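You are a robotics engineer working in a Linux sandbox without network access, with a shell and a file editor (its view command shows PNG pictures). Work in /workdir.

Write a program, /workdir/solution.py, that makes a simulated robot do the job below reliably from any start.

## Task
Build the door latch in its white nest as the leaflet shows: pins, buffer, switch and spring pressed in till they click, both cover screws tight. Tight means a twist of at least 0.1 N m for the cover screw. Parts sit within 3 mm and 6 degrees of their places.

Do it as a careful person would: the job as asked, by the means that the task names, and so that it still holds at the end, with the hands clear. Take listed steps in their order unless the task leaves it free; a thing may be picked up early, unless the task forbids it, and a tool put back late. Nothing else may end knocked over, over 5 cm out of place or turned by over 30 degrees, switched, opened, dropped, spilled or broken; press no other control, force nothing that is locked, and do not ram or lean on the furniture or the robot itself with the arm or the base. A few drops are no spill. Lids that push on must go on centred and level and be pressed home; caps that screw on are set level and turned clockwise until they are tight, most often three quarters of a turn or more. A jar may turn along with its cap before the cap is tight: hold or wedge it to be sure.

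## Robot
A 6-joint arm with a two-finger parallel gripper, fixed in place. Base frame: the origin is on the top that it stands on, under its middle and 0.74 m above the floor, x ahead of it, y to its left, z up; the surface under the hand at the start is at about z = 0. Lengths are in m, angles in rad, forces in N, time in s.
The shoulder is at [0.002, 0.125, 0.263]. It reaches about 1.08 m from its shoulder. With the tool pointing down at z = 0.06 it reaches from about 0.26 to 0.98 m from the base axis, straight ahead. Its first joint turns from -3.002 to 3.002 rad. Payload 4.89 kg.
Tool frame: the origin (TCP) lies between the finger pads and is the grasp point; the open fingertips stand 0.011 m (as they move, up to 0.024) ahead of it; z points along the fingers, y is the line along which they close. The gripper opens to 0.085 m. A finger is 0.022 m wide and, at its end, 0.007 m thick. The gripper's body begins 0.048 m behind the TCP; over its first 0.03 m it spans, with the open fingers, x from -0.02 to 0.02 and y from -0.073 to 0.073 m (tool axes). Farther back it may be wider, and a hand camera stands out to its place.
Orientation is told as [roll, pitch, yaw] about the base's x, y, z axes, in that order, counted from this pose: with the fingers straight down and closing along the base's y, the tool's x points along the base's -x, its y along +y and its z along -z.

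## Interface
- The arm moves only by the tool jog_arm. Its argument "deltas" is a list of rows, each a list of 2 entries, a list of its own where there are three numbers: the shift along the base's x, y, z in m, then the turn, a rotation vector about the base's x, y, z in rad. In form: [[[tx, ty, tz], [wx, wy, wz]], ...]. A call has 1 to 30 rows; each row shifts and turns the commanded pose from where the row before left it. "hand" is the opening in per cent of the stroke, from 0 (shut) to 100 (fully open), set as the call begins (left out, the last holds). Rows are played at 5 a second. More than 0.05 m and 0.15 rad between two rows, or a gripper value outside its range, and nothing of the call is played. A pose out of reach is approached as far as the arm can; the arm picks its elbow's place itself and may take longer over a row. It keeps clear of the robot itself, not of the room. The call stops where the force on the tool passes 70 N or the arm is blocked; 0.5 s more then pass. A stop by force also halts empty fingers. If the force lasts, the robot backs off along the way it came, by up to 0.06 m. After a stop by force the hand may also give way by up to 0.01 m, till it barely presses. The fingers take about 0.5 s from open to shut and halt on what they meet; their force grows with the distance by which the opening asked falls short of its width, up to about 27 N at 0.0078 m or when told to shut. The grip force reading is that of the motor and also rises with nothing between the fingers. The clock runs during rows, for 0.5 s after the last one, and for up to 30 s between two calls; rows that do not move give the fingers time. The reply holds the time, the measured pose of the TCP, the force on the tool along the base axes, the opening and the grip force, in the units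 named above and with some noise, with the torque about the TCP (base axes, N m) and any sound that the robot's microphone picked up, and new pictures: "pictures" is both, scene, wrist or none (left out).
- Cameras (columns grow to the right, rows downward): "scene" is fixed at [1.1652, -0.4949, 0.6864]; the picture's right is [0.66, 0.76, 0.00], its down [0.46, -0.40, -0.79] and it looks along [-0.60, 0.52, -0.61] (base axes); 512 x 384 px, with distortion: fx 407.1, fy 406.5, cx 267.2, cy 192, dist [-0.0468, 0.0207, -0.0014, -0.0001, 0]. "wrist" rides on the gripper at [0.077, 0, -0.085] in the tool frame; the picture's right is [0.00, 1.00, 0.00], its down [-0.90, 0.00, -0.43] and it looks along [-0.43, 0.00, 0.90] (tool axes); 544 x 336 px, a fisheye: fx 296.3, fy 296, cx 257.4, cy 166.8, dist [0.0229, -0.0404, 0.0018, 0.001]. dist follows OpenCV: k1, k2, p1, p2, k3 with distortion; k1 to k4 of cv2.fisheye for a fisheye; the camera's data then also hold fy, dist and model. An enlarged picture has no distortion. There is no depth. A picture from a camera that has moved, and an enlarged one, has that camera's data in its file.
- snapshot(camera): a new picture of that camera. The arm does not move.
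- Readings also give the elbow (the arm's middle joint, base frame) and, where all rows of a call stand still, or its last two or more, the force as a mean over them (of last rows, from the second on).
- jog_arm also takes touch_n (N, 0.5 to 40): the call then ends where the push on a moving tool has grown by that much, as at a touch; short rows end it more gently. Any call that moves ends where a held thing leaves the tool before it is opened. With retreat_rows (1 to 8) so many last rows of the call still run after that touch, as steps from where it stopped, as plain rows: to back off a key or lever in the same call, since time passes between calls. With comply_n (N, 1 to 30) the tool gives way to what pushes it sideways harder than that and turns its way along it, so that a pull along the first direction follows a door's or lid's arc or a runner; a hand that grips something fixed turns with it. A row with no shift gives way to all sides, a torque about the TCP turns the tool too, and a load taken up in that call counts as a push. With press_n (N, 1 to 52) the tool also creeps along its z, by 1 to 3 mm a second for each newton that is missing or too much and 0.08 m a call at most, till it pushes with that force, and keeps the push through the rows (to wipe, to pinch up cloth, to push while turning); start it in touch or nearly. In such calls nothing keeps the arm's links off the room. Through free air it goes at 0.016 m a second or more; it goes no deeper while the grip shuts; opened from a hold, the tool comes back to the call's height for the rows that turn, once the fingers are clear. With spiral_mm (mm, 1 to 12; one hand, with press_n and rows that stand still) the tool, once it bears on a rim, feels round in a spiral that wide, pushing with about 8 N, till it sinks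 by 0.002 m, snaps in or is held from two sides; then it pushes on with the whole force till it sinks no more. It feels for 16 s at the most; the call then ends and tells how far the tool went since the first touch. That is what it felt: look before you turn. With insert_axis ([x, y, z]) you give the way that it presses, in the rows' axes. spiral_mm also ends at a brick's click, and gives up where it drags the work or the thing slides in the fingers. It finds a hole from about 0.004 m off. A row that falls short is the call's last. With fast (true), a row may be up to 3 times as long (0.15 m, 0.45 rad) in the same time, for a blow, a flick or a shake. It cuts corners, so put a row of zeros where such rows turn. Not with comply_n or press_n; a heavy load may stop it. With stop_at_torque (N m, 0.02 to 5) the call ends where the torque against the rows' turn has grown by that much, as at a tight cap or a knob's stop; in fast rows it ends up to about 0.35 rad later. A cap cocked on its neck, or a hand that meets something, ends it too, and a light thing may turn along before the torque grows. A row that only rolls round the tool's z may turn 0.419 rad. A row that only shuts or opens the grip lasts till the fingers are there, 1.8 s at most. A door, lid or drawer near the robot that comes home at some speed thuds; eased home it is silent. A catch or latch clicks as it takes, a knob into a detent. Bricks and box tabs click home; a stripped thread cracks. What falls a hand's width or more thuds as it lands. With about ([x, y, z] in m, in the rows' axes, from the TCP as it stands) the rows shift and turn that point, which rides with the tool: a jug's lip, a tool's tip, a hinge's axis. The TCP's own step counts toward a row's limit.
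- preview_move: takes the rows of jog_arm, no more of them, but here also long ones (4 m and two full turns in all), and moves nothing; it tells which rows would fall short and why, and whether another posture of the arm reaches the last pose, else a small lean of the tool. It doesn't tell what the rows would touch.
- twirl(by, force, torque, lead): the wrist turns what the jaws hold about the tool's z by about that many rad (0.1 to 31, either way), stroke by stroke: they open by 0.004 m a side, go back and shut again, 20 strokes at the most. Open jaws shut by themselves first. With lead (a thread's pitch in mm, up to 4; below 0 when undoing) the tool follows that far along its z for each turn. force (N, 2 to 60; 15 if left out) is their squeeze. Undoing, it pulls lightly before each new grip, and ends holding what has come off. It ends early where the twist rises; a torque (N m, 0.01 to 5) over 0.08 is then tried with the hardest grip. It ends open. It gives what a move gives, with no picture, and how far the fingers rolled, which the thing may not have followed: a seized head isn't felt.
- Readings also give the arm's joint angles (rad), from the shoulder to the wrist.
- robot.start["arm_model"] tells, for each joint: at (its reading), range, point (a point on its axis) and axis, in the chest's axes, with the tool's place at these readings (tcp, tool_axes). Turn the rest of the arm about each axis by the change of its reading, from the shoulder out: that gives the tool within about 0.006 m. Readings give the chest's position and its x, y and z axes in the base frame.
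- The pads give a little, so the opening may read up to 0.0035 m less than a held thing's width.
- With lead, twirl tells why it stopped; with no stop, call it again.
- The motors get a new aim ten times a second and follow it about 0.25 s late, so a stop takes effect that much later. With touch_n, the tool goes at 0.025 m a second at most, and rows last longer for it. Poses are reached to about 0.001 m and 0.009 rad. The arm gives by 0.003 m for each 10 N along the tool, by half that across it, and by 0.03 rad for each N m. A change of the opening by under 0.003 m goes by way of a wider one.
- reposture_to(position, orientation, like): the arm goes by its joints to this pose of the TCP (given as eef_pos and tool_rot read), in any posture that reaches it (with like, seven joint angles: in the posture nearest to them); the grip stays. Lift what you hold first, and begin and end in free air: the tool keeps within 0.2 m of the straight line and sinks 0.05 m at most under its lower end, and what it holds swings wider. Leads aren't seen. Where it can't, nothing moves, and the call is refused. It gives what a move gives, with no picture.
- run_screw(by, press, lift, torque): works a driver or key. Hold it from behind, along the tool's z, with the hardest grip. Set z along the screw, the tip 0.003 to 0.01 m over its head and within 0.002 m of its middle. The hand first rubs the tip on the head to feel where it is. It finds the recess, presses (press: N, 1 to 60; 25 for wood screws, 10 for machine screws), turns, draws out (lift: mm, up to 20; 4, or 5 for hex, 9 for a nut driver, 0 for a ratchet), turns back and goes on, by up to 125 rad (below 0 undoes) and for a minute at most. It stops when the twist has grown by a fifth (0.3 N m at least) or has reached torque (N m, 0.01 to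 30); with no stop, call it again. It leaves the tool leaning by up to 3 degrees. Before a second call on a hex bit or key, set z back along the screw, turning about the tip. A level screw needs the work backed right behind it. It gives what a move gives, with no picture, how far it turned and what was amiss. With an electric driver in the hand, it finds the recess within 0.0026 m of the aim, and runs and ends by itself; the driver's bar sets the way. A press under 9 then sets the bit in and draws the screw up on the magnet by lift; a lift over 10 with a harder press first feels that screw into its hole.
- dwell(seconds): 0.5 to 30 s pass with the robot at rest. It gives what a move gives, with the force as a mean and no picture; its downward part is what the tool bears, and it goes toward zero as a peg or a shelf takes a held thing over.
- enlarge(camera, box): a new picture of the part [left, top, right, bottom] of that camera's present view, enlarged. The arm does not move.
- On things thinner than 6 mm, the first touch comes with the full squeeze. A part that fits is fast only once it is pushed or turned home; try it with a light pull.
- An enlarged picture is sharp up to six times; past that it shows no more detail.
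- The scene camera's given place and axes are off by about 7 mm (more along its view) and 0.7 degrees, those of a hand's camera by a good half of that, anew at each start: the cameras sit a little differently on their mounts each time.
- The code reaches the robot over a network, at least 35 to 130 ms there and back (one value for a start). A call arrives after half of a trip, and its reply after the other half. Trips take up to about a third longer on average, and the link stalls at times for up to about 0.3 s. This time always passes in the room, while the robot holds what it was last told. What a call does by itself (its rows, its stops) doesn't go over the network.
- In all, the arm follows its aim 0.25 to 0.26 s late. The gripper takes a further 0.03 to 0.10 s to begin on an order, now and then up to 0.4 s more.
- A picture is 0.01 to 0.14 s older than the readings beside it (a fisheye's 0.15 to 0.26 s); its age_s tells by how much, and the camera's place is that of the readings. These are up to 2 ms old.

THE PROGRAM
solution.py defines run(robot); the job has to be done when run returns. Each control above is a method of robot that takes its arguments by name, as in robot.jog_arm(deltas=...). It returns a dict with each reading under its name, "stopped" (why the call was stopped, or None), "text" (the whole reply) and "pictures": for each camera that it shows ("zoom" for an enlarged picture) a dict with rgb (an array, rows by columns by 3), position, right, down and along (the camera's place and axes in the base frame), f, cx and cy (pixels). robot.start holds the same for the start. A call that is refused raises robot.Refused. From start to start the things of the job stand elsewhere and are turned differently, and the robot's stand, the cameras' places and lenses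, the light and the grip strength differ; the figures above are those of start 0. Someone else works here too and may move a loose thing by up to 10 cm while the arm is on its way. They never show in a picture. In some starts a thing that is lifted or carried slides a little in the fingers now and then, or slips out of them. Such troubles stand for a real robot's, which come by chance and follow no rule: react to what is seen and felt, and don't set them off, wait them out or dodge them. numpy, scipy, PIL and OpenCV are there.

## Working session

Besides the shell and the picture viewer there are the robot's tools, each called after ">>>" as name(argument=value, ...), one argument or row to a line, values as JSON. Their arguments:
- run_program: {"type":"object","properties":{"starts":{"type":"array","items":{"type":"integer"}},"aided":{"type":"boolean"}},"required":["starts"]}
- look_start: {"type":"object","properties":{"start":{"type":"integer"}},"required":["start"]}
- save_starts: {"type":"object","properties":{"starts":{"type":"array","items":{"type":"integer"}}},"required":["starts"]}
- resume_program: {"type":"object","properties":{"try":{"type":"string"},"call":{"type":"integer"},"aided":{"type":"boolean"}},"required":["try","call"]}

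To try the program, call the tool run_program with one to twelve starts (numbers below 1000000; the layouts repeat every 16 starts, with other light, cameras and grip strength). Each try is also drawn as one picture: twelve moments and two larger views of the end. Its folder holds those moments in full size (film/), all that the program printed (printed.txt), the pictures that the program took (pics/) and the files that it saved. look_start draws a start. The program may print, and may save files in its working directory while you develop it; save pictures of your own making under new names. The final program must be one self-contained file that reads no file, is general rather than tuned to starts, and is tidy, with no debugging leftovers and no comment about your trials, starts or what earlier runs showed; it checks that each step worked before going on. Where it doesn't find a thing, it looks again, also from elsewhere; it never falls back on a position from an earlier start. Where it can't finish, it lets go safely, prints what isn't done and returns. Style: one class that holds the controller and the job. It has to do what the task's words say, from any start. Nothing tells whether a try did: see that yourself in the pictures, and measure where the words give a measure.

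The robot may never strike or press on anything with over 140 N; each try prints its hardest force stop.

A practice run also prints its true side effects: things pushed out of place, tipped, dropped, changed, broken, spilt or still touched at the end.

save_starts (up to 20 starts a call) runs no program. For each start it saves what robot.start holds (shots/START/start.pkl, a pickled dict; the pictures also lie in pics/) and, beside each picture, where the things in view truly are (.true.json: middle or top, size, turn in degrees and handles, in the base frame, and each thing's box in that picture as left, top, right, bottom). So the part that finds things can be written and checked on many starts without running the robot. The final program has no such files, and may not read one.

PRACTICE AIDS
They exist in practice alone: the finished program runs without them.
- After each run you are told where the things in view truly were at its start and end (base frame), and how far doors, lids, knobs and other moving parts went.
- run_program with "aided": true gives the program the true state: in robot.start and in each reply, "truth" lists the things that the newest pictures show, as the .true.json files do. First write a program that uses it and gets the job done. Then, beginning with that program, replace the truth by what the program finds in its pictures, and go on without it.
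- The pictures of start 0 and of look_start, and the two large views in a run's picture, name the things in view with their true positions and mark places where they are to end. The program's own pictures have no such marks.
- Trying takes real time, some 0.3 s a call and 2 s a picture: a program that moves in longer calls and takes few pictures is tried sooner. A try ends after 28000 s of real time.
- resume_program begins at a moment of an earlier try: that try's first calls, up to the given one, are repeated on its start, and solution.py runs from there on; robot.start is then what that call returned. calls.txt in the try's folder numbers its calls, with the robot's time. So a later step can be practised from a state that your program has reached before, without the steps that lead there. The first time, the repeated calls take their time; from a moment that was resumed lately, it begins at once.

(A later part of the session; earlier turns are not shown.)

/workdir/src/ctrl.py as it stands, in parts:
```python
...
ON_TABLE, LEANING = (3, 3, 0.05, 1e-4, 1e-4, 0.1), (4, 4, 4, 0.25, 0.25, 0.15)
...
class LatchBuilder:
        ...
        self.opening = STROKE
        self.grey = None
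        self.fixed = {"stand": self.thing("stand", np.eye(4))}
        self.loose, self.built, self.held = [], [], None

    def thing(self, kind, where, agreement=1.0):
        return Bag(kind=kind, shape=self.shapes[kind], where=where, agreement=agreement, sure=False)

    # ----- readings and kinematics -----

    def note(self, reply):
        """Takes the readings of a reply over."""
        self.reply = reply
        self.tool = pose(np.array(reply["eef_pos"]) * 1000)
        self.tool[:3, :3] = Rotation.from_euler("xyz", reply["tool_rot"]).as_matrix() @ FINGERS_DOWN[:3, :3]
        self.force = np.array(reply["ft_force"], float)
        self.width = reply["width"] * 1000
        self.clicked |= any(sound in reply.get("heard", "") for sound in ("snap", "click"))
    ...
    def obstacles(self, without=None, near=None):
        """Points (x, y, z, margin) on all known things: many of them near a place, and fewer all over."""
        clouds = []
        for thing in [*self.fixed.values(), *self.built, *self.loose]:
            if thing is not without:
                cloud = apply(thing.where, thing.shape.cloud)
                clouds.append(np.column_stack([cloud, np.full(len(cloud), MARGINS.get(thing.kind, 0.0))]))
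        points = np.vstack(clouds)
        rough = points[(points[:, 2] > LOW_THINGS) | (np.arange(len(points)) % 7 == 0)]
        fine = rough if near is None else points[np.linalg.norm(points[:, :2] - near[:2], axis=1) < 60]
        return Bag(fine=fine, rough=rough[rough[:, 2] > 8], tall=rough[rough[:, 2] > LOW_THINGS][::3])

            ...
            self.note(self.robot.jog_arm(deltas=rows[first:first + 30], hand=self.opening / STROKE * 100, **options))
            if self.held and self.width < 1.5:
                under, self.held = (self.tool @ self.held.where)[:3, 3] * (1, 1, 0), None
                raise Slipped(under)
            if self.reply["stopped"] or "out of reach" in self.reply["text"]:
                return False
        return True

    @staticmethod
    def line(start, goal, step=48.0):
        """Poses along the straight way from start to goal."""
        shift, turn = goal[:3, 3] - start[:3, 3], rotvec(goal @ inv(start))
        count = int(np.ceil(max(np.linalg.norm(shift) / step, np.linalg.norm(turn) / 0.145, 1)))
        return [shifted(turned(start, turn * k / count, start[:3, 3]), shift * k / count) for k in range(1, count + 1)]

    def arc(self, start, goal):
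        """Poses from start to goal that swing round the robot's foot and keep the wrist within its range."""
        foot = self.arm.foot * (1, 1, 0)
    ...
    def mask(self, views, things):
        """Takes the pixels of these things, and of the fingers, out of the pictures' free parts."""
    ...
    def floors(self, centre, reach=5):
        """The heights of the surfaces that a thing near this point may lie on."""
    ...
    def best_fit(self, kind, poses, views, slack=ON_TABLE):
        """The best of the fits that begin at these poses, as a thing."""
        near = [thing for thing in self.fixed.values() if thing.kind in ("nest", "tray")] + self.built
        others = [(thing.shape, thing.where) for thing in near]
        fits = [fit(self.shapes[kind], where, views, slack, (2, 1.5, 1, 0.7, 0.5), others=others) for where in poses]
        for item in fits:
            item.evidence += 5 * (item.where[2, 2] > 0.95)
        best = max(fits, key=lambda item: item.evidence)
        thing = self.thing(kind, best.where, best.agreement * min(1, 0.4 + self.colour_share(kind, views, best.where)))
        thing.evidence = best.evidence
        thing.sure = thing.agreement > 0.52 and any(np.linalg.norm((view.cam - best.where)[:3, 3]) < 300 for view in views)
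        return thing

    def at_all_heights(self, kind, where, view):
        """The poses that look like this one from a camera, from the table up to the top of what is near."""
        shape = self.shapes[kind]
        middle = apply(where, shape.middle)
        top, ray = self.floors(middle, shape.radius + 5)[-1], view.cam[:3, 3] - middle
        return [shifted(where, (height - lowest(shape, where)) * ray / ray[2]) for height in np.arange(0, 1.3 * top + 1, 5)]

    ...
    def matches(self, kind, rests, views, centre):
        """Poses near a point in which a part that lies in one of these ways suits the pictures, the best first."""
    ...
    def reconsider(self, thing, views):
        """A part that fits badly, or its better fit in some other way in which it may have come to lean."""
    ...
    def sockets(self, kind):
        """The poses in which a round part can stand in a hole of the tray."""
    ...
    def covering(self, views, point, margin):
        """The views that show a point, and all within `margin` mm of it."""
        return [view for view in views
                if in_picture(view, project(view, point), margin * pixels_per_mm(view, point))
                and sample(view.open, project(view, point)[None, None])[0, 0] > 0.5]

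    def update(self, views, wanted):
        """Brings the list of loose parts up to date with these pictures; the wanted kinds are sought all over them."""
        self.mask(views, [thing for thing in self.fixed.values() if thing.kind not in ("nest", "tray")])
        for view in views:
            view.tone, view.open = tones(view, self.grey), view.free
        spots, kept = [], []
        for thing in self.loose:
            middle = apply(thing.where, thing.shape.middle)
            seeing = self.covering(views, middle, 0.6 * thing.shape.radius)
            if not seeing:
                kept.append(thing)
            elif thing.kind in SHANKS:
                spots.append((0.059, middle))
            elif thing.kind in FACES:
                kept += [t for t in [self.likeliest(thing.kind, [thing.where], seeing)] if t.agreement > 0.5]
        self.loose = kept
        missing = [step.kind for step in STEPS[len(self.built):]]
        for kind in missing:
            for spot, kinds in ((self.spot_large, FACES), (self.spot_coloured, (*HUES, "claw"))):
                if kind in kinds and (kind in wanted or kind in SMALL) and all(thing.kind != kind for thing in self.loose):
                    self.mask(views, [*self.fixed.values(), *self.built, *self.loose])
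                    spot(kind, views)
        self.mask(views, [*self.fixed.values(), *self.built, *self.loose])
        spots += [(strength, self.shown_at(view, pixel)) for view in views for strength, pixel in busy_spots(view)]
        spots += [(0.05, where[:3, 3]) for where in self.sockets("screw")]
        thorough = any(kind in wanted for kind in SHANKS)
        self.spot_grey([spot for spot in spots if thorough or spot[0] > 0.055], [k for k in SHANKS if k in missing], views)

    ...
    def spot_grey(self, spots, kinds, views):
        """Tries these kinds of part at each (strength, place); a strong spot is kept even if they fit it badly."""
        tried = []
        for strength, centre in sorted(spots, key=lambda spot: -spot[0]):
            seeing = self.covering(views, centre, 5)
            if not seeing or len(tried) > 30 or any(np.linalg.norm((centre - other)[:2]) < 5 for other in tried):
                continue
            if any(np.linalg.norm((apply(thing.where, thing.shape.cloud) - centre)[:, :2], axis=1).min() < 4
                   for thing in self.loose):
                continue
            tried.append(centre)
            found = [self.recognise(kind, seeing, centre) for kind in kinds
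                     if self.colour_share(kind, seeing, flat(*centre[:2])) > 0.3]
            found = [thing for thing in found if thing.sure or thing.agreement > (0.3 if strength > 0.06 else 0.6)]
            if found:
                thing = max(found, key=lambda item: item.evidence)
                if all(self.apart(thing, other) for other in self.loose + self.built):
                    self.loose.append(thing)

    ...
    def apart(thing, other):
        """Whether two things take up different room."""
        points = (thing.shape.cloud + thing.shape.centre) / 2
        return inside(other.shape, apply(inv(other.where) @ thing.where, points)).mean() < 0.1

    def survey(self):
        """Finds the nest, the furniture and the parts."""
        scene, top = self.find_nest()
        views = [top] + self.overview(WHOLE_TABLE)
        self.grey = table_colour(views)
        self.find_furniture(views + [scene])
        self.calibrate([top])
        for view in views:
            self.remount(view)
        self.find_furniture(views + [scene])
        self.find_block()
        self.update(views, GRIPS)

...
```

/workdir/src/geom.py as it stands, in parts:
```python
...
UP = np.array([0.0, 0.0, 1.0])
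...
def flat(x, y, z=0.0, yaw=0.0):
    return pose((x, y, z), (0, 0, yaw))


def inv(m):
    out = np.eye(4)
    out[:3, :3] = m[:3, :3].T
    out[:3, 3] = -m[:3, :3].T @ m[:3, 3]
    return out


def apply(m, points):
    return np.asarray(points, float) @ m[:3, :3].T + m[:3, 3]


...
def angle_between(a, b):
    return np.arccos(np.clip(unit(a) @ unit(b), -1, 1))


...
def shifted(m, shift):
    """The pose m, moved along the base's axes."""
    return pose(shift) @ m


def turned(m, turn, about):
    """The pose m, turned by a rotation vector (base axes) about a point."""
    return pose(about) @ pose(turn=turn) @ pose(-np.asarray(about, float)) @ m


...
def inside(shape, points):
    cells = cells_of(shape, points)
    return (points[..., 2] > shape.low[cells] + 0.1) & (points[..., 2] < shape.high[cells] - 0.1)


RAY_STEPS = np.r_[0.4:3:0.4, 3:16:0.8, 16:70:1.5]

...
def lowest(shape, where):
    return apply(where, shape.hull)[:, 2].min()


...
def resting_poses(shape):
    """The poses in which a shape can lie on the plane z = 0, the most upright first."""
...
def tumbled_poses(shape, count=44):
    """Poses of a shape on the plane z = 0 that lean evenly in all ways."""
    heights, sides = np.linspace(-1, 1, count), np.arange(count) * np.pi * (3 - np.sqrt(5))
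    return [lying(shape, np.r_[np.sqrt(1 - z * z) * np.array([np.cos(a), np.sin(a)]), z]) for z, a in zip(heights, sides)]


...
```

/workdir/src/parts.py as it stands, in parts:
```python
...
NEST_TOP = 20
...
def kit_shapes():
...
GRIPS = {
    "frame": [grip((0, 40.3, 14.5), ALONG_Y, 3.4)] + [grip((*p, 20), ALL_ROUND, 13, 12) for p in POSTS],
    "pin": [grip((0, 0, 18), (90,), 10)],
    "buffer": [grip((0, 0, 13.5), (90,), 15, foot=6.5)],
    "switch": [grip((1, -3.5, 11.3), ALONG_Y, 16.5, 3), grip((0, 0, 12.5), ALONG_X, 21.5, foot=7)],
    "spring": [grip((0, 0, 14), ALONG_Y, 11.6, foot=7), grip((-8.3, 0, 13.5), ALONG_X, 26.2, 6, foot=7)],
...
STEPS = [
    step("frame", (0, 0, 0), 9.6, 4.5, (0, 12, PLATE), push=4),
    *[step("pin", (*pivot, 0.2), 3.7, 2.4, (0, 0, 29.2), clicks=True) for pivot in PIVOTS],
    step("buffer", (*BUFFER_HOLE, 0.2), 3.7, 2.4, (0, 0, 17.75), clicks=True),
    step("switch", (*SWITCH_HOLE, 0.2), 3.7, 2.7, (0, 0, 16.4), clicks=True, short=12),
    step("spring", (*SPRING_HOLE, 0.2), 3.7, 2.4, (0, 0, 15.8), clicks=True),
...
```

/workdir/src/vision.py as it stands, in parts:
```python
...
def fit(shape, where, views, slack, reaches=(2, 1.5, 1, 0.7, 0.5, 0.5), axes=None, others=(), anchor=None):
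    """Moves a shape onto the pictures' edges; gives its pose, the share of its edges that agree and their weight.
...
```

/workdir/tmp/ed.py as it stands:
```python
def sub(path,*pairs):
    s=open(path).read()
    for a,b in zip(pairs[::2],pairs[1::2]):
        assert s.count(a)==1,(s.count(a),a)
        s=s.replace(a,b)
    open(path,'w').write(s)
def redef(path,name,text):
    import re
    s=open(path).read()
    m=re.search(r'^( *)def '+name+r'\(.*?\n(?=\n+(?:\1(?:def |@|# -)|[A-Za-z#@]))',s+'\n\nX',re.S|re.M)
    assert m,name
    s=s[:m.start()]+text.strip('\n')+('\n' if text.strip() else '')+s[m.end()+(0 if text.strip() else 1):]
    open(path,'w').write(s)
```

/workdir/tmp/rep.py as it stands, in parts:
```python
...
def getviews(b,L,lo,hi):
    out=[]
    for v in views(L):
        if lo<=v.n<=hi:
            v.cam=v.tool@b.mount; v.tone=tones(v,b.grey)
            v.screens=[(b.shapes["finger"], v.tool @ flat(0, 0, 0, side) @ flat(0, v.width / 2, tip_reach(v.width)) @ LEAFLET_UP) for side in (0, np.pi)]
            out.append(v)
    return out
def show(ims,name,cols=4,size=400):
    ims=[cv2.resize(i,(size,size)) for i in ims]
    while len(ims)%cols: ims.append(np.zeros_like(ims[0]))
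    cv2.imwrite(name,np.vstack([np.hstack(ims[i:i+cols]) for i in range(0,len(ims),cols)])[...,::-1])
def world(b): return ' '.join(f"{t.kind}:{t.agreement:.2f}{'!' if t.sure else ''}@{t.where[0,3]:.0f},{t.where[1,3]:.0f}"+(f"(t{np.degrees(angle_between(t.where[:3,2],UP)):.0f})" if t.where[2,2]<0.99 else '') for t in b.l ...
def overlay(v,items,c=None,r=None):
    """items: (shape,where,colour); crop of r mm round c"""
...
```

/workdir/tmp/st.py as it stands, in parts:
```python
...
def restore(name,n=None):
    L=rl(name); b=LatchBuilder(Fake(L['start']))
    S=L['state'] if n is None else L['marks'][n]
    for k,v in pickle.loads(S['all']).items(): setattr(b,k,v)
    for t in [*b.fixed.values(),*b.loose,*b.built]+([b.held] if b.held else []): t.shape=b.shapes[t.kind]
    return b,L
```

View /workdir/tmp/o.png

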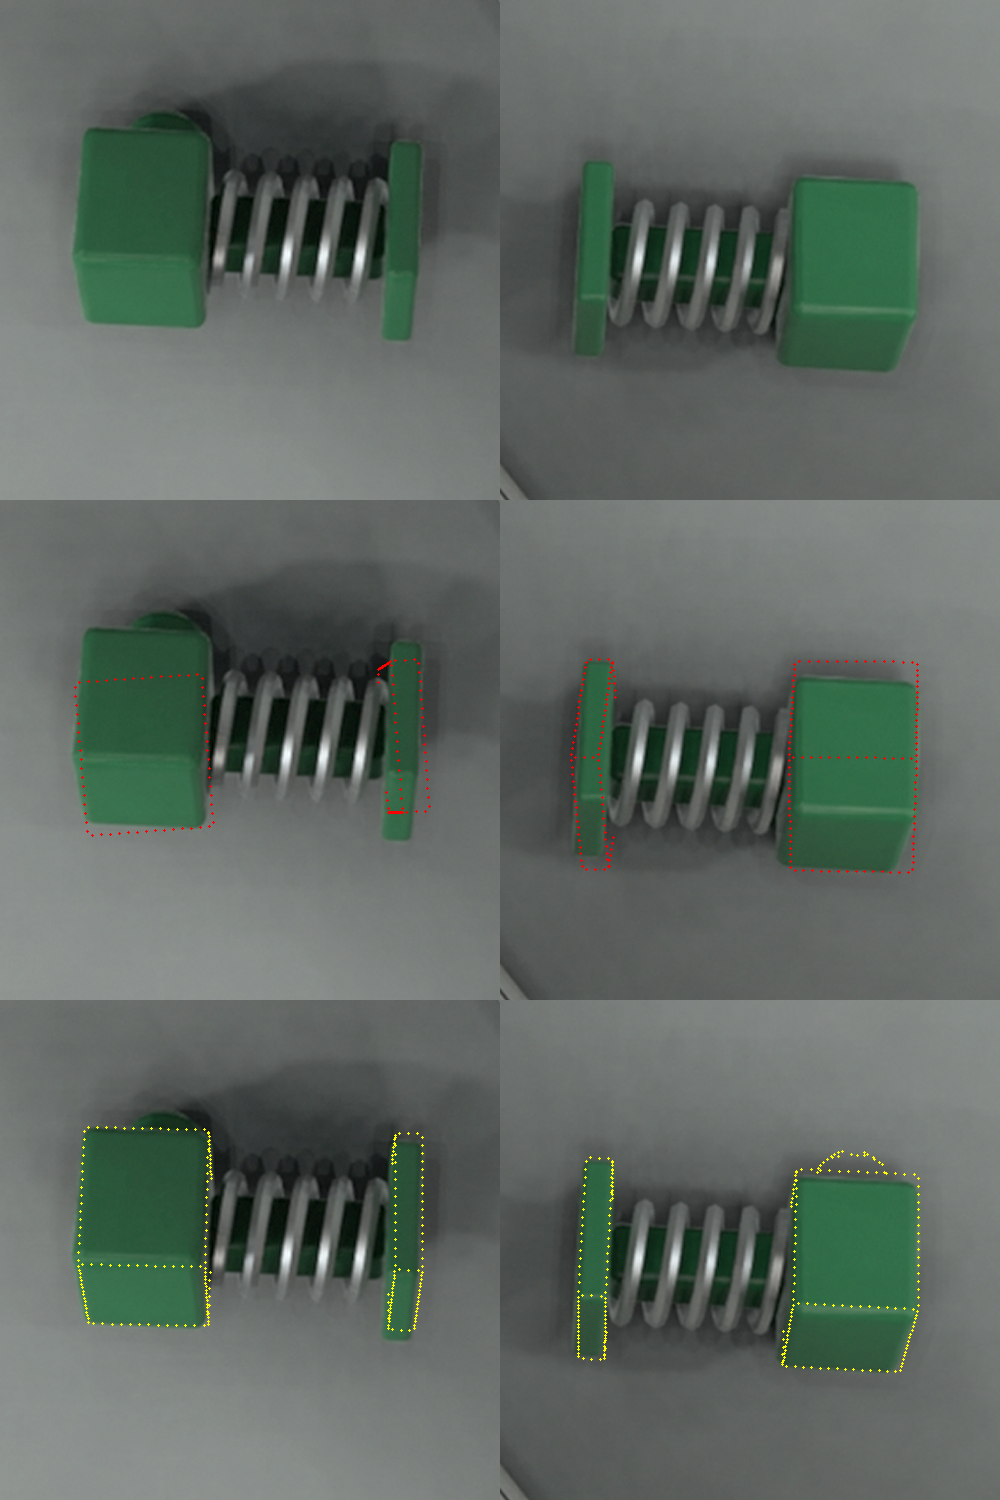

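```bash
cd /workdir; export OMP_NUM_THREADS=1 OPENBLAS_NUM_THREADS=1; python3 - <<'E'
import sys; sys.path.insert(0,'tmp')
from ed import *
redef('src/ctrl.py','reconsider','''    def reconsider(self, thing, views):
        """A part that fits badly, or its better fit in some other way in which it may have come to lean."""
        kind, shape, centre = thing.kind, thing.shape, apply(thing.where, thing.shape.middle)
        rests = [shifted(rest, self.floors(centre)[0] * UP) for rest in tumbled_poses(shape)]
        poses = []
        for view in views:
            rough = [fit(shape, where, [view], LEANING, (3, 2, 1.5, 1)) for where in self.matches(kind, rests, [view], centre)]
            for item in sorted(rough, key=lambda item: -item.evidence)[:4]:
                poses += self.at_all_heights(kind, item.where, view)
        best = self.best_fit(kind, poses, views, LEANING)
        twins = [best.where @ turned(np.eye(4), np.pi / 2 * np.array(turn), shape.centre)
                 for turn in ((0, 0, 0), (1, 0, 0), (2, 0, 0), (3, 0, 0), (0, 2, 0), (0, 0, 2))]
        best = self.best_fit(kind, twins, views, LEANING)
        return best if best.agreement > thing.agreement + 0.06 else thing
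''')
E
cat > tmp/v9.py <<'E'
import sys,time; sys.path.insert(0,'/workdir/tmp')
from dry import *
b,L=restore('036_start25',218); b.lost=None
V=getviews(b,L,229,232); b.update(V,['spring']); t0=time.time()
t=[t for t in b.loose if t.kind=='spring'][0]; c=apply(t.where,t.shape.middle)
f=b.reconsider(t,V); print(f.agreement,f.where.round(2),time.time()-t0)
ims=[overlay(v,[(t.shape,f.where,(255,255,0))],c,20) for v in V]
for run in ('036_start27','035_start10'):
    L=rl(run); m=min(L['marks']); b,L=restore(run,m); V=getviews(b,L,0,m)[:9]; b.loose=[]
    import cProfile,pstats
    pr=cProfile.Profile(); pr.enable(); b.update(V,GRIPS); pr.disable()
    if run=='036_start27': pstats.Stats(pr).sort_stats('cumtime').print_stats(18)
    for t in b.loose:
        if t.kind=='screw' and t.where[2,2]<-0.9:
            c=apply(t.where,t.shape.middle); S=b.covering(V,c,5); print(len(S),c.round(),t.agreement)
            ims+=[overlay(v,[(t.shape,t.where,(255,0,0))],c,25) for v in S[-2:]]
show(ims,'tmp/o.png',4,400)
E
python3 tmp/v9.py | cut -c1-150
```

```text
0.6215449283111322 [[ -0.55   0.8   -0.24 481.63]
 [ -0.83  -0.48   0.28 176.97]
 [  0.11   0.36   0.93   0.69]
 [  0.     0.     0.     1.  ]] 9.53216028213501
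         4191113 function calls in 45.209 seconds

   Ordered by: cumulative time
   List reduced from 253 to 18 due to restriction <18>

   ncalls  tottime  percall  cumtime  percall filename:lineno(function)
        1    0.001    0.001   45.209   45.209 /workdir/src/ctrl.py:506(update)
      165    1.017    0.006   29.199    0.177 /workdir/src/vision.py:221(match)
        5    0.005    0.001   22.519    4.504 /workdir/src/ctrl.py:552(spot_large)
     7183   21.565    0.003   21.565    0.003 {matchTemplate}
       29    0.001    0.000   19.344    0.667 /workdir/src/ctrl.py:470(recognise)
        1    0.001    0.001   16.093   16.093 /workdir/src/ctrl.py:566(spot_grey)
     8494    0.789    0.000   12.843    0.002 /workdir/src/geom.py:227(visible_edges)
       48    0.001    0.000   12.545    0.261 /workdir/src/ctrl.py:451(likeliest)
       58    0.005    0.000   12.519    0.216 /workdir/src/ctrl.py:431(best_fit)
      272    0.100    0.000   12.076    0.044 /workdir/src/vision.py:162(fit)
     5560    0.011    0.000   11.259    0.002 /workdir/src/vision.py:174(<genexpr>)
     4200    0.428    0.000   11.247    0.003 /workdir/src/vision.py:130(edge_terms)
    25294    4.067    0.000   11.103    0.000 /workdir/src/geom.py:217(hidden)
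       29    0.004    0.000    8.762    0.302 /workdir/src/ctrl.py:460(matches)
    12154    2.417    0.000    5.866    0.000 /workdir/src/geom.py:209(inside)
        2    0.007    0.003    3.990    1.995 /workdir/src/ctrl.py:534(spot_coloured)
    12619    2.468    0.000    3.465    0.000 /workdir/src/geom.py:200(cells_of)
        9    0.012    0.001    2.403    0.267 /workdir/src/ctrl.py:392(mask)


3 [ 145. -548.    8.] 0.5076877854589091
4 [ 235. -692.    7.] 0.5766236996539283
4 [118. 575.   8.] 0.5452109414344191
5 [157. 614.   8.] 0.5390148451159736
```

View /workdir/tmp/o.png

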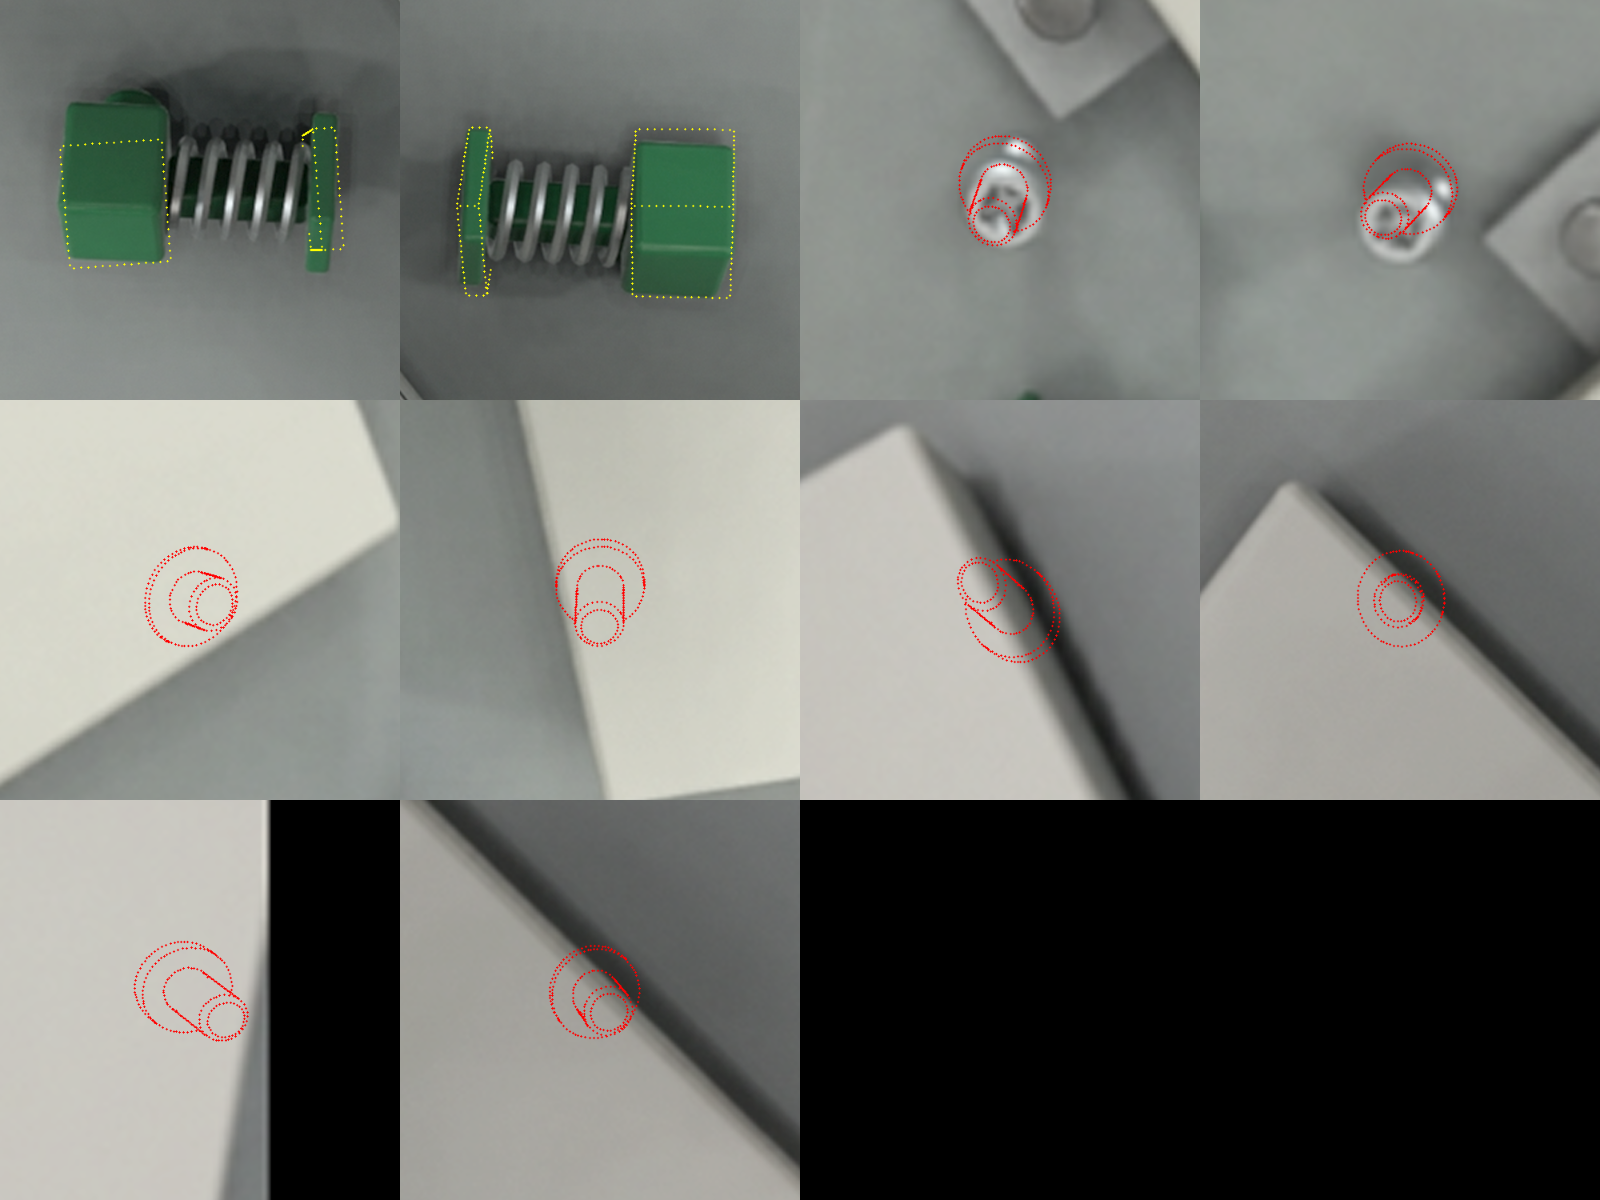

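```bash
cd /workdir; export OMP_NUM_THREADS=1 OPENBLAS_NUM_THREADS=1; cat > tmp/v9.py <<'E'
import sys,time; sys.path.insert(0,'/workdir/tmp')
from dry import *
b,L=restore('036_start25',218); b.lost=None
V=getviews(b,L,229,232); b.update(V,['spring']); t0=time.time()
t=[t for t in b.loose if t.kind=='spring'][0]; c=apply(t.where,t.shape.middle); sh=t.shape
w=turned(t.where,t.where[:3,0]*np.radians(50-np.degrees(np.arcsin(t.where[2,1]))),c)
f=b.best_fit('spring',[w],V,LEANING)
ims=[]
for k in range(4):
    g=b.best_fit('spring',[f.where@turned(np.eye(4),(k*np.pi/2,0,0),sh.centre)],V,LEANING); print(k,round(g.agreement,2),round(g.evidence,1),g.where[2].round(2),lowest(sh,g.where))
    ims+=[overlay(v,[(t.shape,g.where,(255,255,0))],c,20) for v in V]
show(ims,'tmp/o.png',4,400)
for v in V:
    M=b.matches('spring',tumbled_poses(sh),[v],c)
    R=[fit(sh,w,[v],LEANING,(3,2,1.5,1)) for w in M]
    for i in np.argsort([-r.evidence for r in R])[:8]: print(i,round(R[i].agreement,2),round(R[i].evidence,1),R[i].where[2].round(2),round(np.degrees(angle_between(R[i].where[:3,0],f.where[:3,0]))),np.round(apply(R[i].where,sh.centre)-apply(f.where,sh.centre),1))
    print()
E
python3 tmp/v9.py | cut -c1-150
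```

```text
0 0.78 40.9 [0.01 0.74 0.68 0.59] -1.2141566691533516
1 0.66 30.8 [ 0.01  0.67 -0.74 14.86] -1.08039880834135
2 0.67 31.8 [ 0.01 -0.75 -0.66 13.76] -1.4789637206189727
3 0.8 42.7 [ 0.02 -0.66  0.75 -0.11] -1.4527134224616929
34 0.59 17.8 [ 0.71 -0.31  0.63  8.31] 130 [-2.5  3.6  2.4]
1 0.56 14.6 [-0.92  0.32 -0.24  7.48] 79 [-4.   7.8  4.2]
77 0.54 13.9 [-0.74  0.63  0.24  3.05] 131 [-2.   4.8  3.4]
3 0.54 9.2 [-0.93  0.24  0.29  6.67] 81 [-4.7  9.5  8.8]
67 0.44 -1.1 [-0.81 -0.46 -0.36 10.17] 123 [-2.4  4.4  4.9]
49 0.44 -1.7 [ 0.89 -0.2  -0.42 25.38] 62 [-7.   5.3  7.8]
0 0.41 -3.3 [ 0.95  0.29 -0.13 27.46] 92 [-4.9 10.6 12.4]
10 0.42 -5.1 [ 0.88 -0.25 -0.4  26.25] 61 [-5.9  5.5  8.9]

23 0.59 19.7 [-0.9   0.35 -0.24  1.1 ] 80 [ 9.  15.8 -2.2]
24 0.5 6.7 [-0.58  0.39  0.72  2.81] 142 [12.3 13.6  6.8]
3 0.48 4.2 [-0.78 -0.26  0.57  1.52] 56 [9.9 9.7 5.4]
8 0.49 2.6 [-0.09  0.35  0.93 -2.29] 172 [ 6.8 12.2  0.5]
39 0.46 1.6 [ 0.69  0.52 -0.51 25.88] 49 [9.8 7.2 8.7]
19 0.46 1.3 [-0.82 -0.46 -0.33  1.96] 65 [ 6.4 12.9 -2.9]
15 0.42 -3.2 [-0.92  0.17  0.36  1.  ] 82 [11.1 14.6  3.7]
1 0.41 -5.4 [-0.71 -0.65  0.28  7.74] 136 [13.1 14.7  8.2]
```

View /workdir/tmp/o.png

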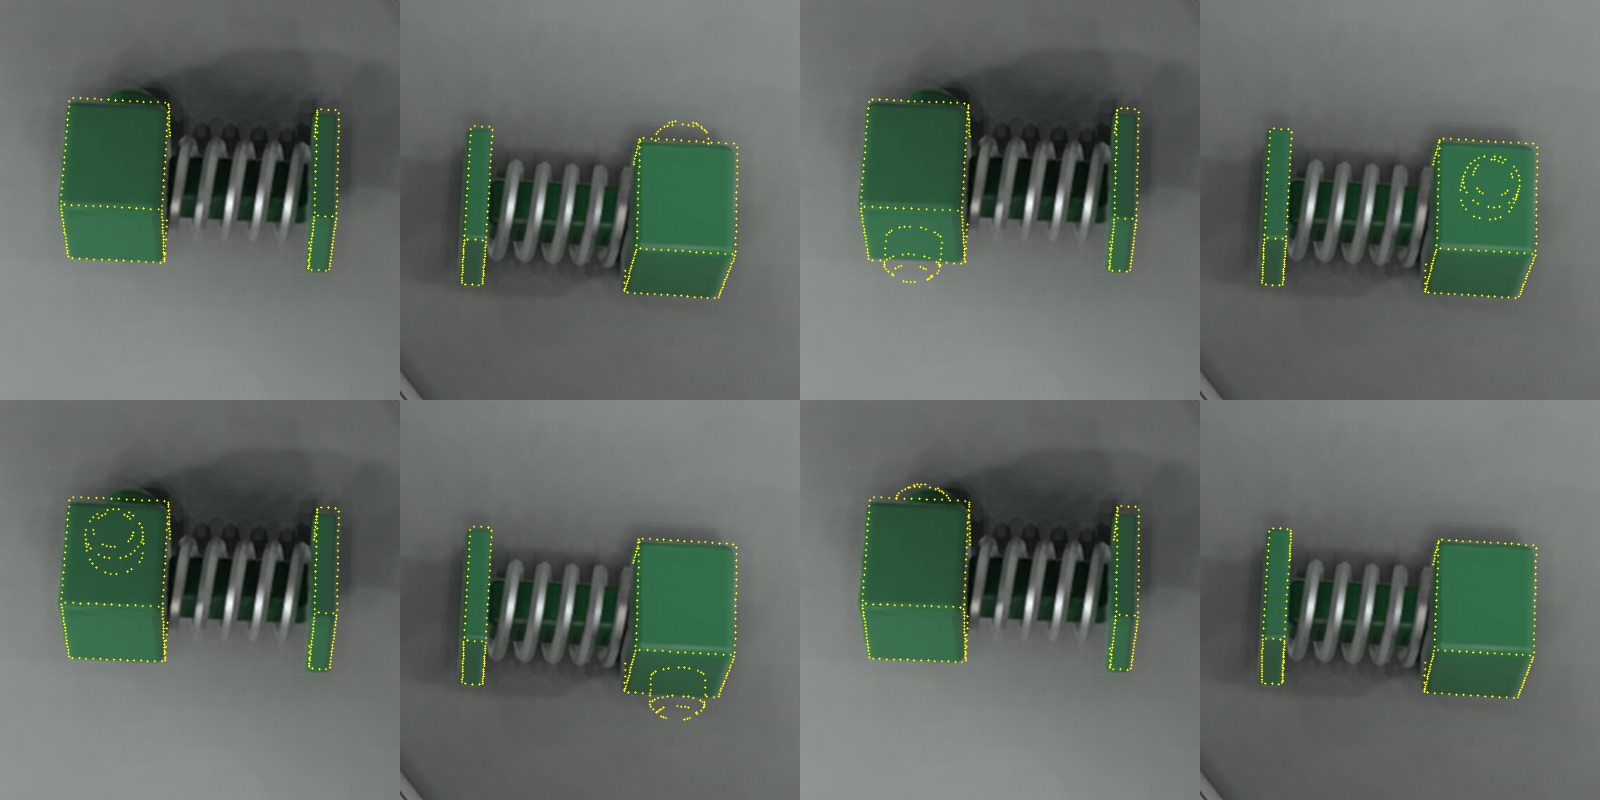

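```bash
cd /workdir; export OMP_NUM_THREADS=1 OPENBLAS_NUM_THREADS=1; python3 - <<'E'
import sys; sys.path.insert(0,'tmp')
from ed import *
P='src/ctrl.py'
sub(P,'''        poses = []
        for view in views:
            rough = [fit(shape, where, [view], LEANING, (3, 2, 1.5, 1)) for where in self.matches(kind, rests, [view], centre)]
''','''        self.mask(views, [other for other in self.known() if other is not thing])
        poses = []
        for view in views:
            rough = [fit(shape, where, [view], LEANING, (3, 2, 1.5, 1))
                     for where in self.matches(kind, rests, [view], centre)[:40]]
''','''        for thing in [*self.fixed.values(), *self.built, *self.loose]:
            if thing is not without:''','''        for thing in self.known():
            if thing is not without:''','''                    self.mask(views, [*self.fixed.values(), *self.built, *self.loose])
                    spot''','''                    self.mask(views, self.known())
                    spot''','''        self.mask(views, [*self.fixed.values(), *self.built, *self.loose])
        spots''','''        self.mask(views, self.known())
        spots''','''    # ----- readings and kinematics -----
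''','''    def known(self):
        return [*self.fixed.values(), *self.built, *self.loose]

    # ----- readings and kinematics -----
''','''        for item in fits:
            item.evidence += 5 * (item.where[2, 2] > 0.95)
''','''        for item in fits:
            buried = any(overlap(self.shapes[kind], item.where, *other) > 0.15 for other in others)
            item.agreement *= not buried
            item.evidence += 5 * (item.where[2, 2] > 0.95) - 200 * buried
''','if all(self.apart(thing, other) for other in self.loose + self.built):','if all(overlap(thing.shape, thing.where, other.shape, other.where) < 0.1 for other in self.loose):')
s=open(P).read(); i=s.index('    @staticmethod\n    def apart'); j=s.index('    def survey'); open(P,'w').write(s[:i]+s[j:])
sub('src/geom.py','''RAY_STEPS = ''','''def overlap(shape, where, other, other_where):
    """The share of a shape that is inside another."""
    points = shape.cloud[::max(len(shape.cloud) // 300, 1)] * 0.8 + shape.centre * 0.2
    return inside(other, apply(inv(other_where) @ where, points)).mean()


RAY_STEPS = ''')
E
cat > tmp/v9.py <<'E'
import sys,time; sys.path.insert(0,'/workdir/tmp')
from dry import *
b,L=restore('036_start25',218); b.lost=None
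V=getviews(b,L,229,232); b.update(V,['spring']); t0=time.time()
t=[t for t in b.loose if t.kind=='spring'][0]
f=b.reconsider(t,V); print(f.agreement,f.where.round(2),time.time()-t0)
# overlap of each part at its seat with the earlier ones
B=[(b.shapes['nest'],flat(0,0,-NEST_TOP))]
for s in STEPS:
    print(s.kind,[round(overlap(b.shapes[s.kind],s.seat,*o),2) for o in B]); B.append((b.shapes[s.kind],s.seat))
for k in ('screw','pin','buffer'): print(k,[round(overlap(b.shapes[k],w,b.shapes['tray'],b.fixed['tray'].where),2) for w in b.sockets(k)])
for run in ('036_start27','035_start10'):
    L=rl(run); m=min(L['marks']); b,L=restore(run,m); V=getviews(b,L,0,m)[:9]; b.loose=[]; b.update(V,GRIPS); print(world(b))
E
python3 tmp/v9.py | cut -c1-400 | sed 's/np.float64//g'
```

```text
0.7350669178726936 [[ -0.62   0.78   0.05 477.32]
 [ -0.78  -0.62  -0.03 181.15]
 [  0.01  -0.06   1.    -2.31]
 [  0.     0.     0.     1.  ]] 7.045543432235718
frame [(0.0)]
pin [(0.0), (0.0)]
pin [(0.0), (0.0), (0.0)]
buffer [(0.0), (0.0), (0.0), (0.0)]
switch [(0.0), (0.0), (0.0), (0.0), (0.0)]
spring [(0.0), (0.01), (0.0), (0.0), (0.0), (0.0)]
claw [(0.0), (0.0), (0.09), (0.0), (0.0), (0.0), (0.0)]
pawl [(0.0), (0.0), (0.0), (0.09), (0.0), (0.0), (0.0), (0.02)]
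lever [(0.0), (0.0), (0.0), (0.05), (0.0), (0.0), (0.0), (0.0), (0.01)]
cover [(0.0), (0.0), (0.01), (0.01), (0.0), (0.0), (0.0), (0.0), (0.0), (0.0)]
screw [(0.0), (0.0), (0.0), (0.0), (0.0), (0.0), (0.0), (0.0), (0.0), (0.0), (0.0)]
screw [(0.0), (0.0), (0.0), (0.0), (0.0), (0.0), (0.0), (0.0), (0.0), (0.0), (0.0), (0.0)]
screw [(0.0), (0.0), (0.07), (0.07), (0.07), (0.03), (0.03)]
pin [(0.0), (0.0)]
buffer [(0.0), (0.0), (0.0), (0.0), (0.0)]
frame:0.91@472,-794 switch:0.77@155,-356 spring:0.76@110,-574(t12) claw:0.79@335,-753 pawl:0.86@337,-846 lever:0.90@171,-740 cover:0.73@117,-681 buffer:0.88@292,-529 pin:0.79@248,-369 pin:0.76@463,-663 screw:0.51@145,-548(t180)
frame:0.81@109,398 switch:0.71@299,541 spring:0.60!@268,483(t12) claw:0.89@-105,486 pawl:0.89@20,533 lever:0.81@199,224 cover:0.85@126,700 pin:0.70@62,636 screw:0.56@441,619 pin:0.66@259,704 buffer:0.72@432,802(t90) screw:0.78@369,712
```

```bash
cd /workdir; export OMP_NUM_THREADS=1 OPENBLAS_NUM_THREADS=1; cat > tmp/v9.py <<'E'
import sys,time; sys.path.insert(0,'/workdir/tmp')
from dry import *
b,L=restore('036_start25',218); b.lost=None
V=getviews(b,L,229,232); b.update(V,['spring']); t0=time.time()
t=[t for t in b.loose if t.kind=='spring'][0]; c=apply(t.where,t.shape.middle); sh=t.shape
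f=b.reconsider(t,V); print(f.evidence)
ims=[overlay(v,[(t.shape,f.where,(255,255,0))],c,20) for v in V]
show(ims,'tmp/o.png',2,400)
for v in V:
    M=b.matches('spring',tumbled_poses(sh),[v],c)
    R=[fit(sh,w,[v],LEANING,(3,2,1.5,1)) for w in M]
    for i in np.argsort([-r.evidence for r in R])[:10]:
        g=b.best_fit('spring',b.at_all_heights('spring',R[i].where,v),V,LEANING)
        print(i,round(R[i].agreement,2),round(R[i].evidence,1),R[i].where[2].round(2),round(lowest(sh,R[i].where),1),'->',round(g.agreement,2),round(g.evidence,1),g.where[2].round(2),round(lowest(sh,g.where),1))
    print()
E
python3 tmp/v9.py | cut -c1-150
```

```text
39.58146780713647
0 0.82 42.0 [ 0.   -0.12  0.99 -4.11] -4.3 -> 0.74 39.5 [ 0.   -0.08  1.   -2.24] -2.4
7 0.78 39.0 [-0.    0.92  0.4   2.25] -1.4 -> 0.72 33.3 [0.   0.87 0.49 2.94] -0.2
35 0.69 33.5 [-0.08  0.99  0.15  1.58] -3.9 -> 0.62 24.1 [-0.02  1.    0.07  6.82] 1.2
8 0.68 31.5 [ 0.01 -1.   -0.09  6.77] -0.6 -> 0.71 35.9 [ 0.   -1.   -0.    7.12] 1.2
2 0.67 30.8 [ 0.13 -0.68  0.72  0.54] -3.3 -> 0.64 24.7 [ 0.13 -0.72  0.69  2.19] -1.9
1 0.67 27.4 [ 0.16 -0.38  0.91  0.36] -1.6 -> 0.63 17.7 [ 0.16 -0.36  0.92  0.09] -1.6
3 0.83 27.1 [-0.07 -0.03  1.    6.47] 6.3 -> 0.49 21.4 [-0.03  0.06  1.   -0.32] -0.4
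15 0.74 26.9 [ 0.02 -0.71  0.7   1.11] -0.7 -> 0.53 23.0 [-0.01 -0.71  0.71  0.94] -0.4
9 0.62 23.1 [-0.01  0.67 -0.75 14.34] -1.4 -> 0.64 29.8 [-0.02  0.66 -0.75 14.36] -1.4
12 0.6 22.0 [ 0.01 -0.56 -0.83 13.75] -3.1 -> 0.65 28.0 [ 0.01 -0.65 -0.76 14.22] -2.0

0 0.82 46.2 [-0.01  0.08  1.   -4.09] -4.2 -> 0.71 37.1 [-0.    0.04  1.   -2.42] -2.5
16 0.74 45.9 [-0.02  0.7  -0.71 12.68] -2.8 -> 0.65 29.9 [-0.03  0.68 -0.73 14.75] -0.9
5 0.78 43.0 [-0.02  0.51  0.86 -2.61] -3.6 -> 0.63 17.5 [-0.01  0.38  0.93 -0.2 ] -0.9
6 0.74 37.7 [ 0.06 -1.    0.06  6.04] -0.7 -> 0.65 28.7 [ 0.04 -1.    0.04  7.16] 0.8
1 0.74 36.2 [ 0.16 -0.66  0.73  0.32] -4.0 -> 0.57 16.4 [ 0.15 -0.66  0.74  2.89] -1.2
60 0.69 35.2 [ 0.03  0.7  -0.71 12.93] -3.1 -> 0.61 22.4 [ 0.02  0.68 -0.74 14.99] -1.2
51 0.66 33.4 [-0.01 -0.1  -0.99 14.97] -1.4 -> 0.6 22.9 [-0.01 -0.08 -1.   15.78] -0.5
29 0.66 28.0 [0.59 0.16 0.79 7.49] -2.9 -> 0.33 -5.9 [ 0.6   0.17  0.78 10.01] -0.7
11 0.7 27.7 [ 0.06 -0.73  0.69 -2.58] -5.3 -> 0.43 12.0 [ 0.04 -0.72  0.69  0.75] -1.6
39 0.66 26.4 [ 0.1  -0.91  0.39  4.4 ] -1.4 -> 0.63 20.8 [ 0.06 -0.92  0.39  4.95] -0.2
```

View /workdir/tmp/o.png

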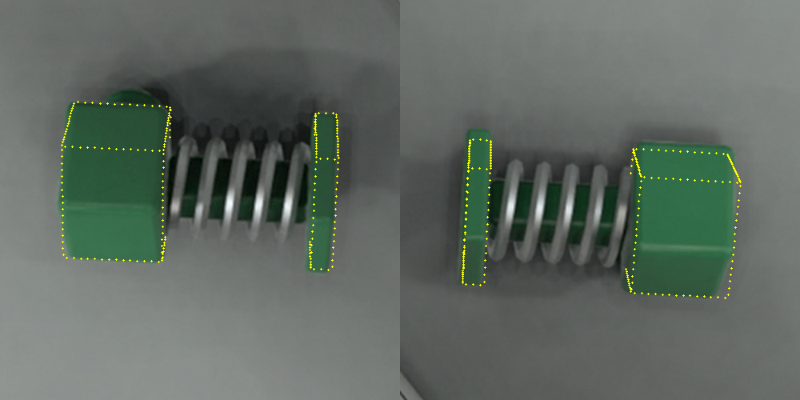

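```bash
cd /workdir; export OMP_NUM_THREADS=1 OPENBLAS_NUM_THREADS=1; python3 - <<'E'
import sys; sys.path.insert(0,'tmp')
from ed import *
P='src/ctrl.py'
sub(P,'''            buried = any(overlap(self.shapes[kind], item.where, *other) > 0.15 for other in others)
''','''            buried = lowest(shape, item.where) < -2 or any(overlap(shape, item.where, *other) > 0.2 for other in others)
''','''        others = [(thing.shape, thing.where) for thing in near]
        fits = [fit(self.shapes[kind], where, views, slack, (2, 1.5, 1, 0.7, 0.5), others=others) for where in poses]
''','''        shape, others = self.shapes[kind], [(thing.shape, thing.where) for thing in near]
        reaches = (3, 2.5) * (slack == LEANING) + (2, 1.5, 1, 0.7, 0.5)
        fits = [fit(shape, where, views, slack, reaches, others=others) for where in poses]
''','''        twins = [best.where @ turned(np.eye(4), np.pi / 2 * np.array(turn), shape.centre)
                 for turn in ((0, 0, 0), (1, 0, 0), (2, 0, 0), (3, 0, 0), (0, 2, 0), (0, 0, 2))]
        best = self.best_fit(kind, twins, views, LEANING)
''','''        turns = [(roll, 0, 0) for roll in np.radians(range(0, 360, 30))] + [(0, np.pi, 0), (0, 0, np.pi)]
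        for _ in range(2):
            best = self.best_fit(kind, [best.where @ turned(np.eye(4), turn, shape.centre) for turn in turns], views, LEANING)
''','[:4]:\n                poses += self.at_all','[:6]:\n                poses += self.at_all')
E
cat > tmp/v9.py <<'E'
import sys,time; sys.path.insert(0,'/workdir/tmp')
from dry import *
b,L=restore('036_start25',218); b.lost=None
V=getviews(b,L,229,232); b.update(V,['spring']); t0=time.time()
t=[t for t in b.loose if t.kind=='spring'][0]; print(t.agreement,t.where[2].round(2))
f=b.reconsider(t,V); print(f.agreement,f.where[2].round(2),time.time()-t0)
E
python3 tmp/v9.py; for tol in 0.15 0.3 0.5; do sed -i "s/\.max(1) < [0-9.]*, :3\]/.max(1) < $tol, :3]/" src/geom.py; python3 - <<'E'
import sys; sys.path.insert(0,'src')
from parts import *
S=kit_shapes()
print({k:len(resting_poses(S[k])) for k in GRIPS})
for k in ('spring','pin','screw','buffer'): print(k,[tuple(float(x) for x in r[2,:3].round(2)) for r in resting_poses(S[k])])
E
done
```

```text
0.6215449283111322 [0.11 0.36 0.93 0.69]
0.7919556774762613 [-0.03 -0.66  0.75 -0.28] 7.538933753967285
{'frame': 6, 'pin': 3, 'buffer': 5, 'switch': 21, 'spring': 15, 'claw': 7, 'pawl': 14, 'lever': 10, 'cover': 7, 'screw': 4}
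spring [(0.19, 0.06, 0.98), (0.18, -0.09, 0.98), (0.14, 0.25, 0.96), (0.14, -0.25, 0.96), (0.0, 0.71, 0.71), (-0.69, -0.16, 0.71), (-0.69, 0.16, 0.71), (-0.77, 0.08, 0.63), (-0.77, -0.08, 0.63), (-0.84, 0.0, 0.54), (-1.0, 0.0, 0.0), (1.0, 0.0, 0.0), (0.0, -1.0, 0.0), (0.0, 1.0, 0.0), (-0.01, 0.0, -1.0)]
pin [(0.0, 0.0, 1.0), (0.99, 0.0, -0.13), (0.0, 0.0, -1.0)]
screw [(0.0, 0.0, 1.0), (0.97, 0.0, 0.23), (0.76, 0.0, -0.65), (0.0, 0.0, -1.0)]
buffer [(0.0, 0.0, 1.0), (0.56, 0.0, 0.83), (1.0, 0.0, 0.0), (0.8, 0.0, -0.6), (0.0, 0.0, -1.0)]
{'frame': 6, 'pin': 3, 'buffer': 5, 'switch': 22, 'spring': 17, 'claw': 8, 'pawl': 14, 'lever': 11, 'cover': 7, 'screw': 4}
spring [(0.19, 0.06, 0.98), (0.18, -0.09, 0.98), (0.15, 0.19, 0.97), (0.14, -0.25, 0.96), (0.11, 0.36, 0.93), (0.0, 0.71, 0.71), (0.0, -0.71, 0.71), (-0.69, -0.16, 0.71), (-0.69, 0.16, 0.71), (-0.77, 0.08, 0.63), (-0.77, -0.08, 0.63), (-0.84, 0.0, 0.54), (-1.0, 0.0, 0.0), (1.0, 0.0, 0.0), (0.0, -1.0, 0.0), (0.0, 1.0, 0.0), (-0.01, 0.0, -1.0)]
pin [(0.0, 0.0, 1.0), (0.99, 0.0, -0.13), (0.0, 0.0, -1.0)]
screw [(0.0, 0.0, 1.0), (0.97, 0.0, 0.23), (0.76, 0.0, -0.65), (0.0, 0.0, -1.0)]
buffer [(0.0, 0.0, 1.0), (0.56, 0.0, 0.83), (1.0, 0.0, 0.0), (0.8, 0.0, -0.6), (0.0, 0.0, -1.0)]
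{'frame': 6, 'pin': 4, 'buffer': 5, 'switch': 28, 'spring': 19, 'claw': 11, 'pawl': 14, 'lever': 11, 'cover': 7, 'screw': 5}
spring [(0.19, 0.06, 0.98), (0.18, -0.09, 0.98), (0.15, 0.19, 0.97), (0.14, -0.25, 0.96), (0.11, 0.36, 0.93), (0.05, 0.55, 0.83), (0.05, -0.55, 0.83), (-0.65, 0.2, 0.73), (-0.65, -0.2, 0.73), (0.0, 0.71, 0.71), (0.0, -0.71, 0.71), (-0.71, 0.07, 0.71), (-0.71, -0.07, 0.71), (-0.84, 0.0, 0.54), (-1.0, 0.0, 0.0), (1.0, 0.0, 0.0), (0.0, -1.0, 0.0), (0.0, 1.0, 0.0), (-0.01, 0.0, -1.0)]
pin [(0.0, 0.0, 1.0), (0.66, 0.0, 0.75), (0.99, 0.0, -0.13), (0.0, 0.0, -1.0)]
screw [(0.0, 0.0, 1.0), (0.97, 0.0, 0.23), (1.0, 0.0, 0.0), (0.76, 0.0, -0.65), (0.0, 0.0, -1.0)]
buffer [(0.0, 0.0, 1.0), (0.56, 0.0, 0.83), (1.0, 0.0, 0.0), (0.8, 0.0, -0.6), (0.0, 0.0, -1.0)]
```

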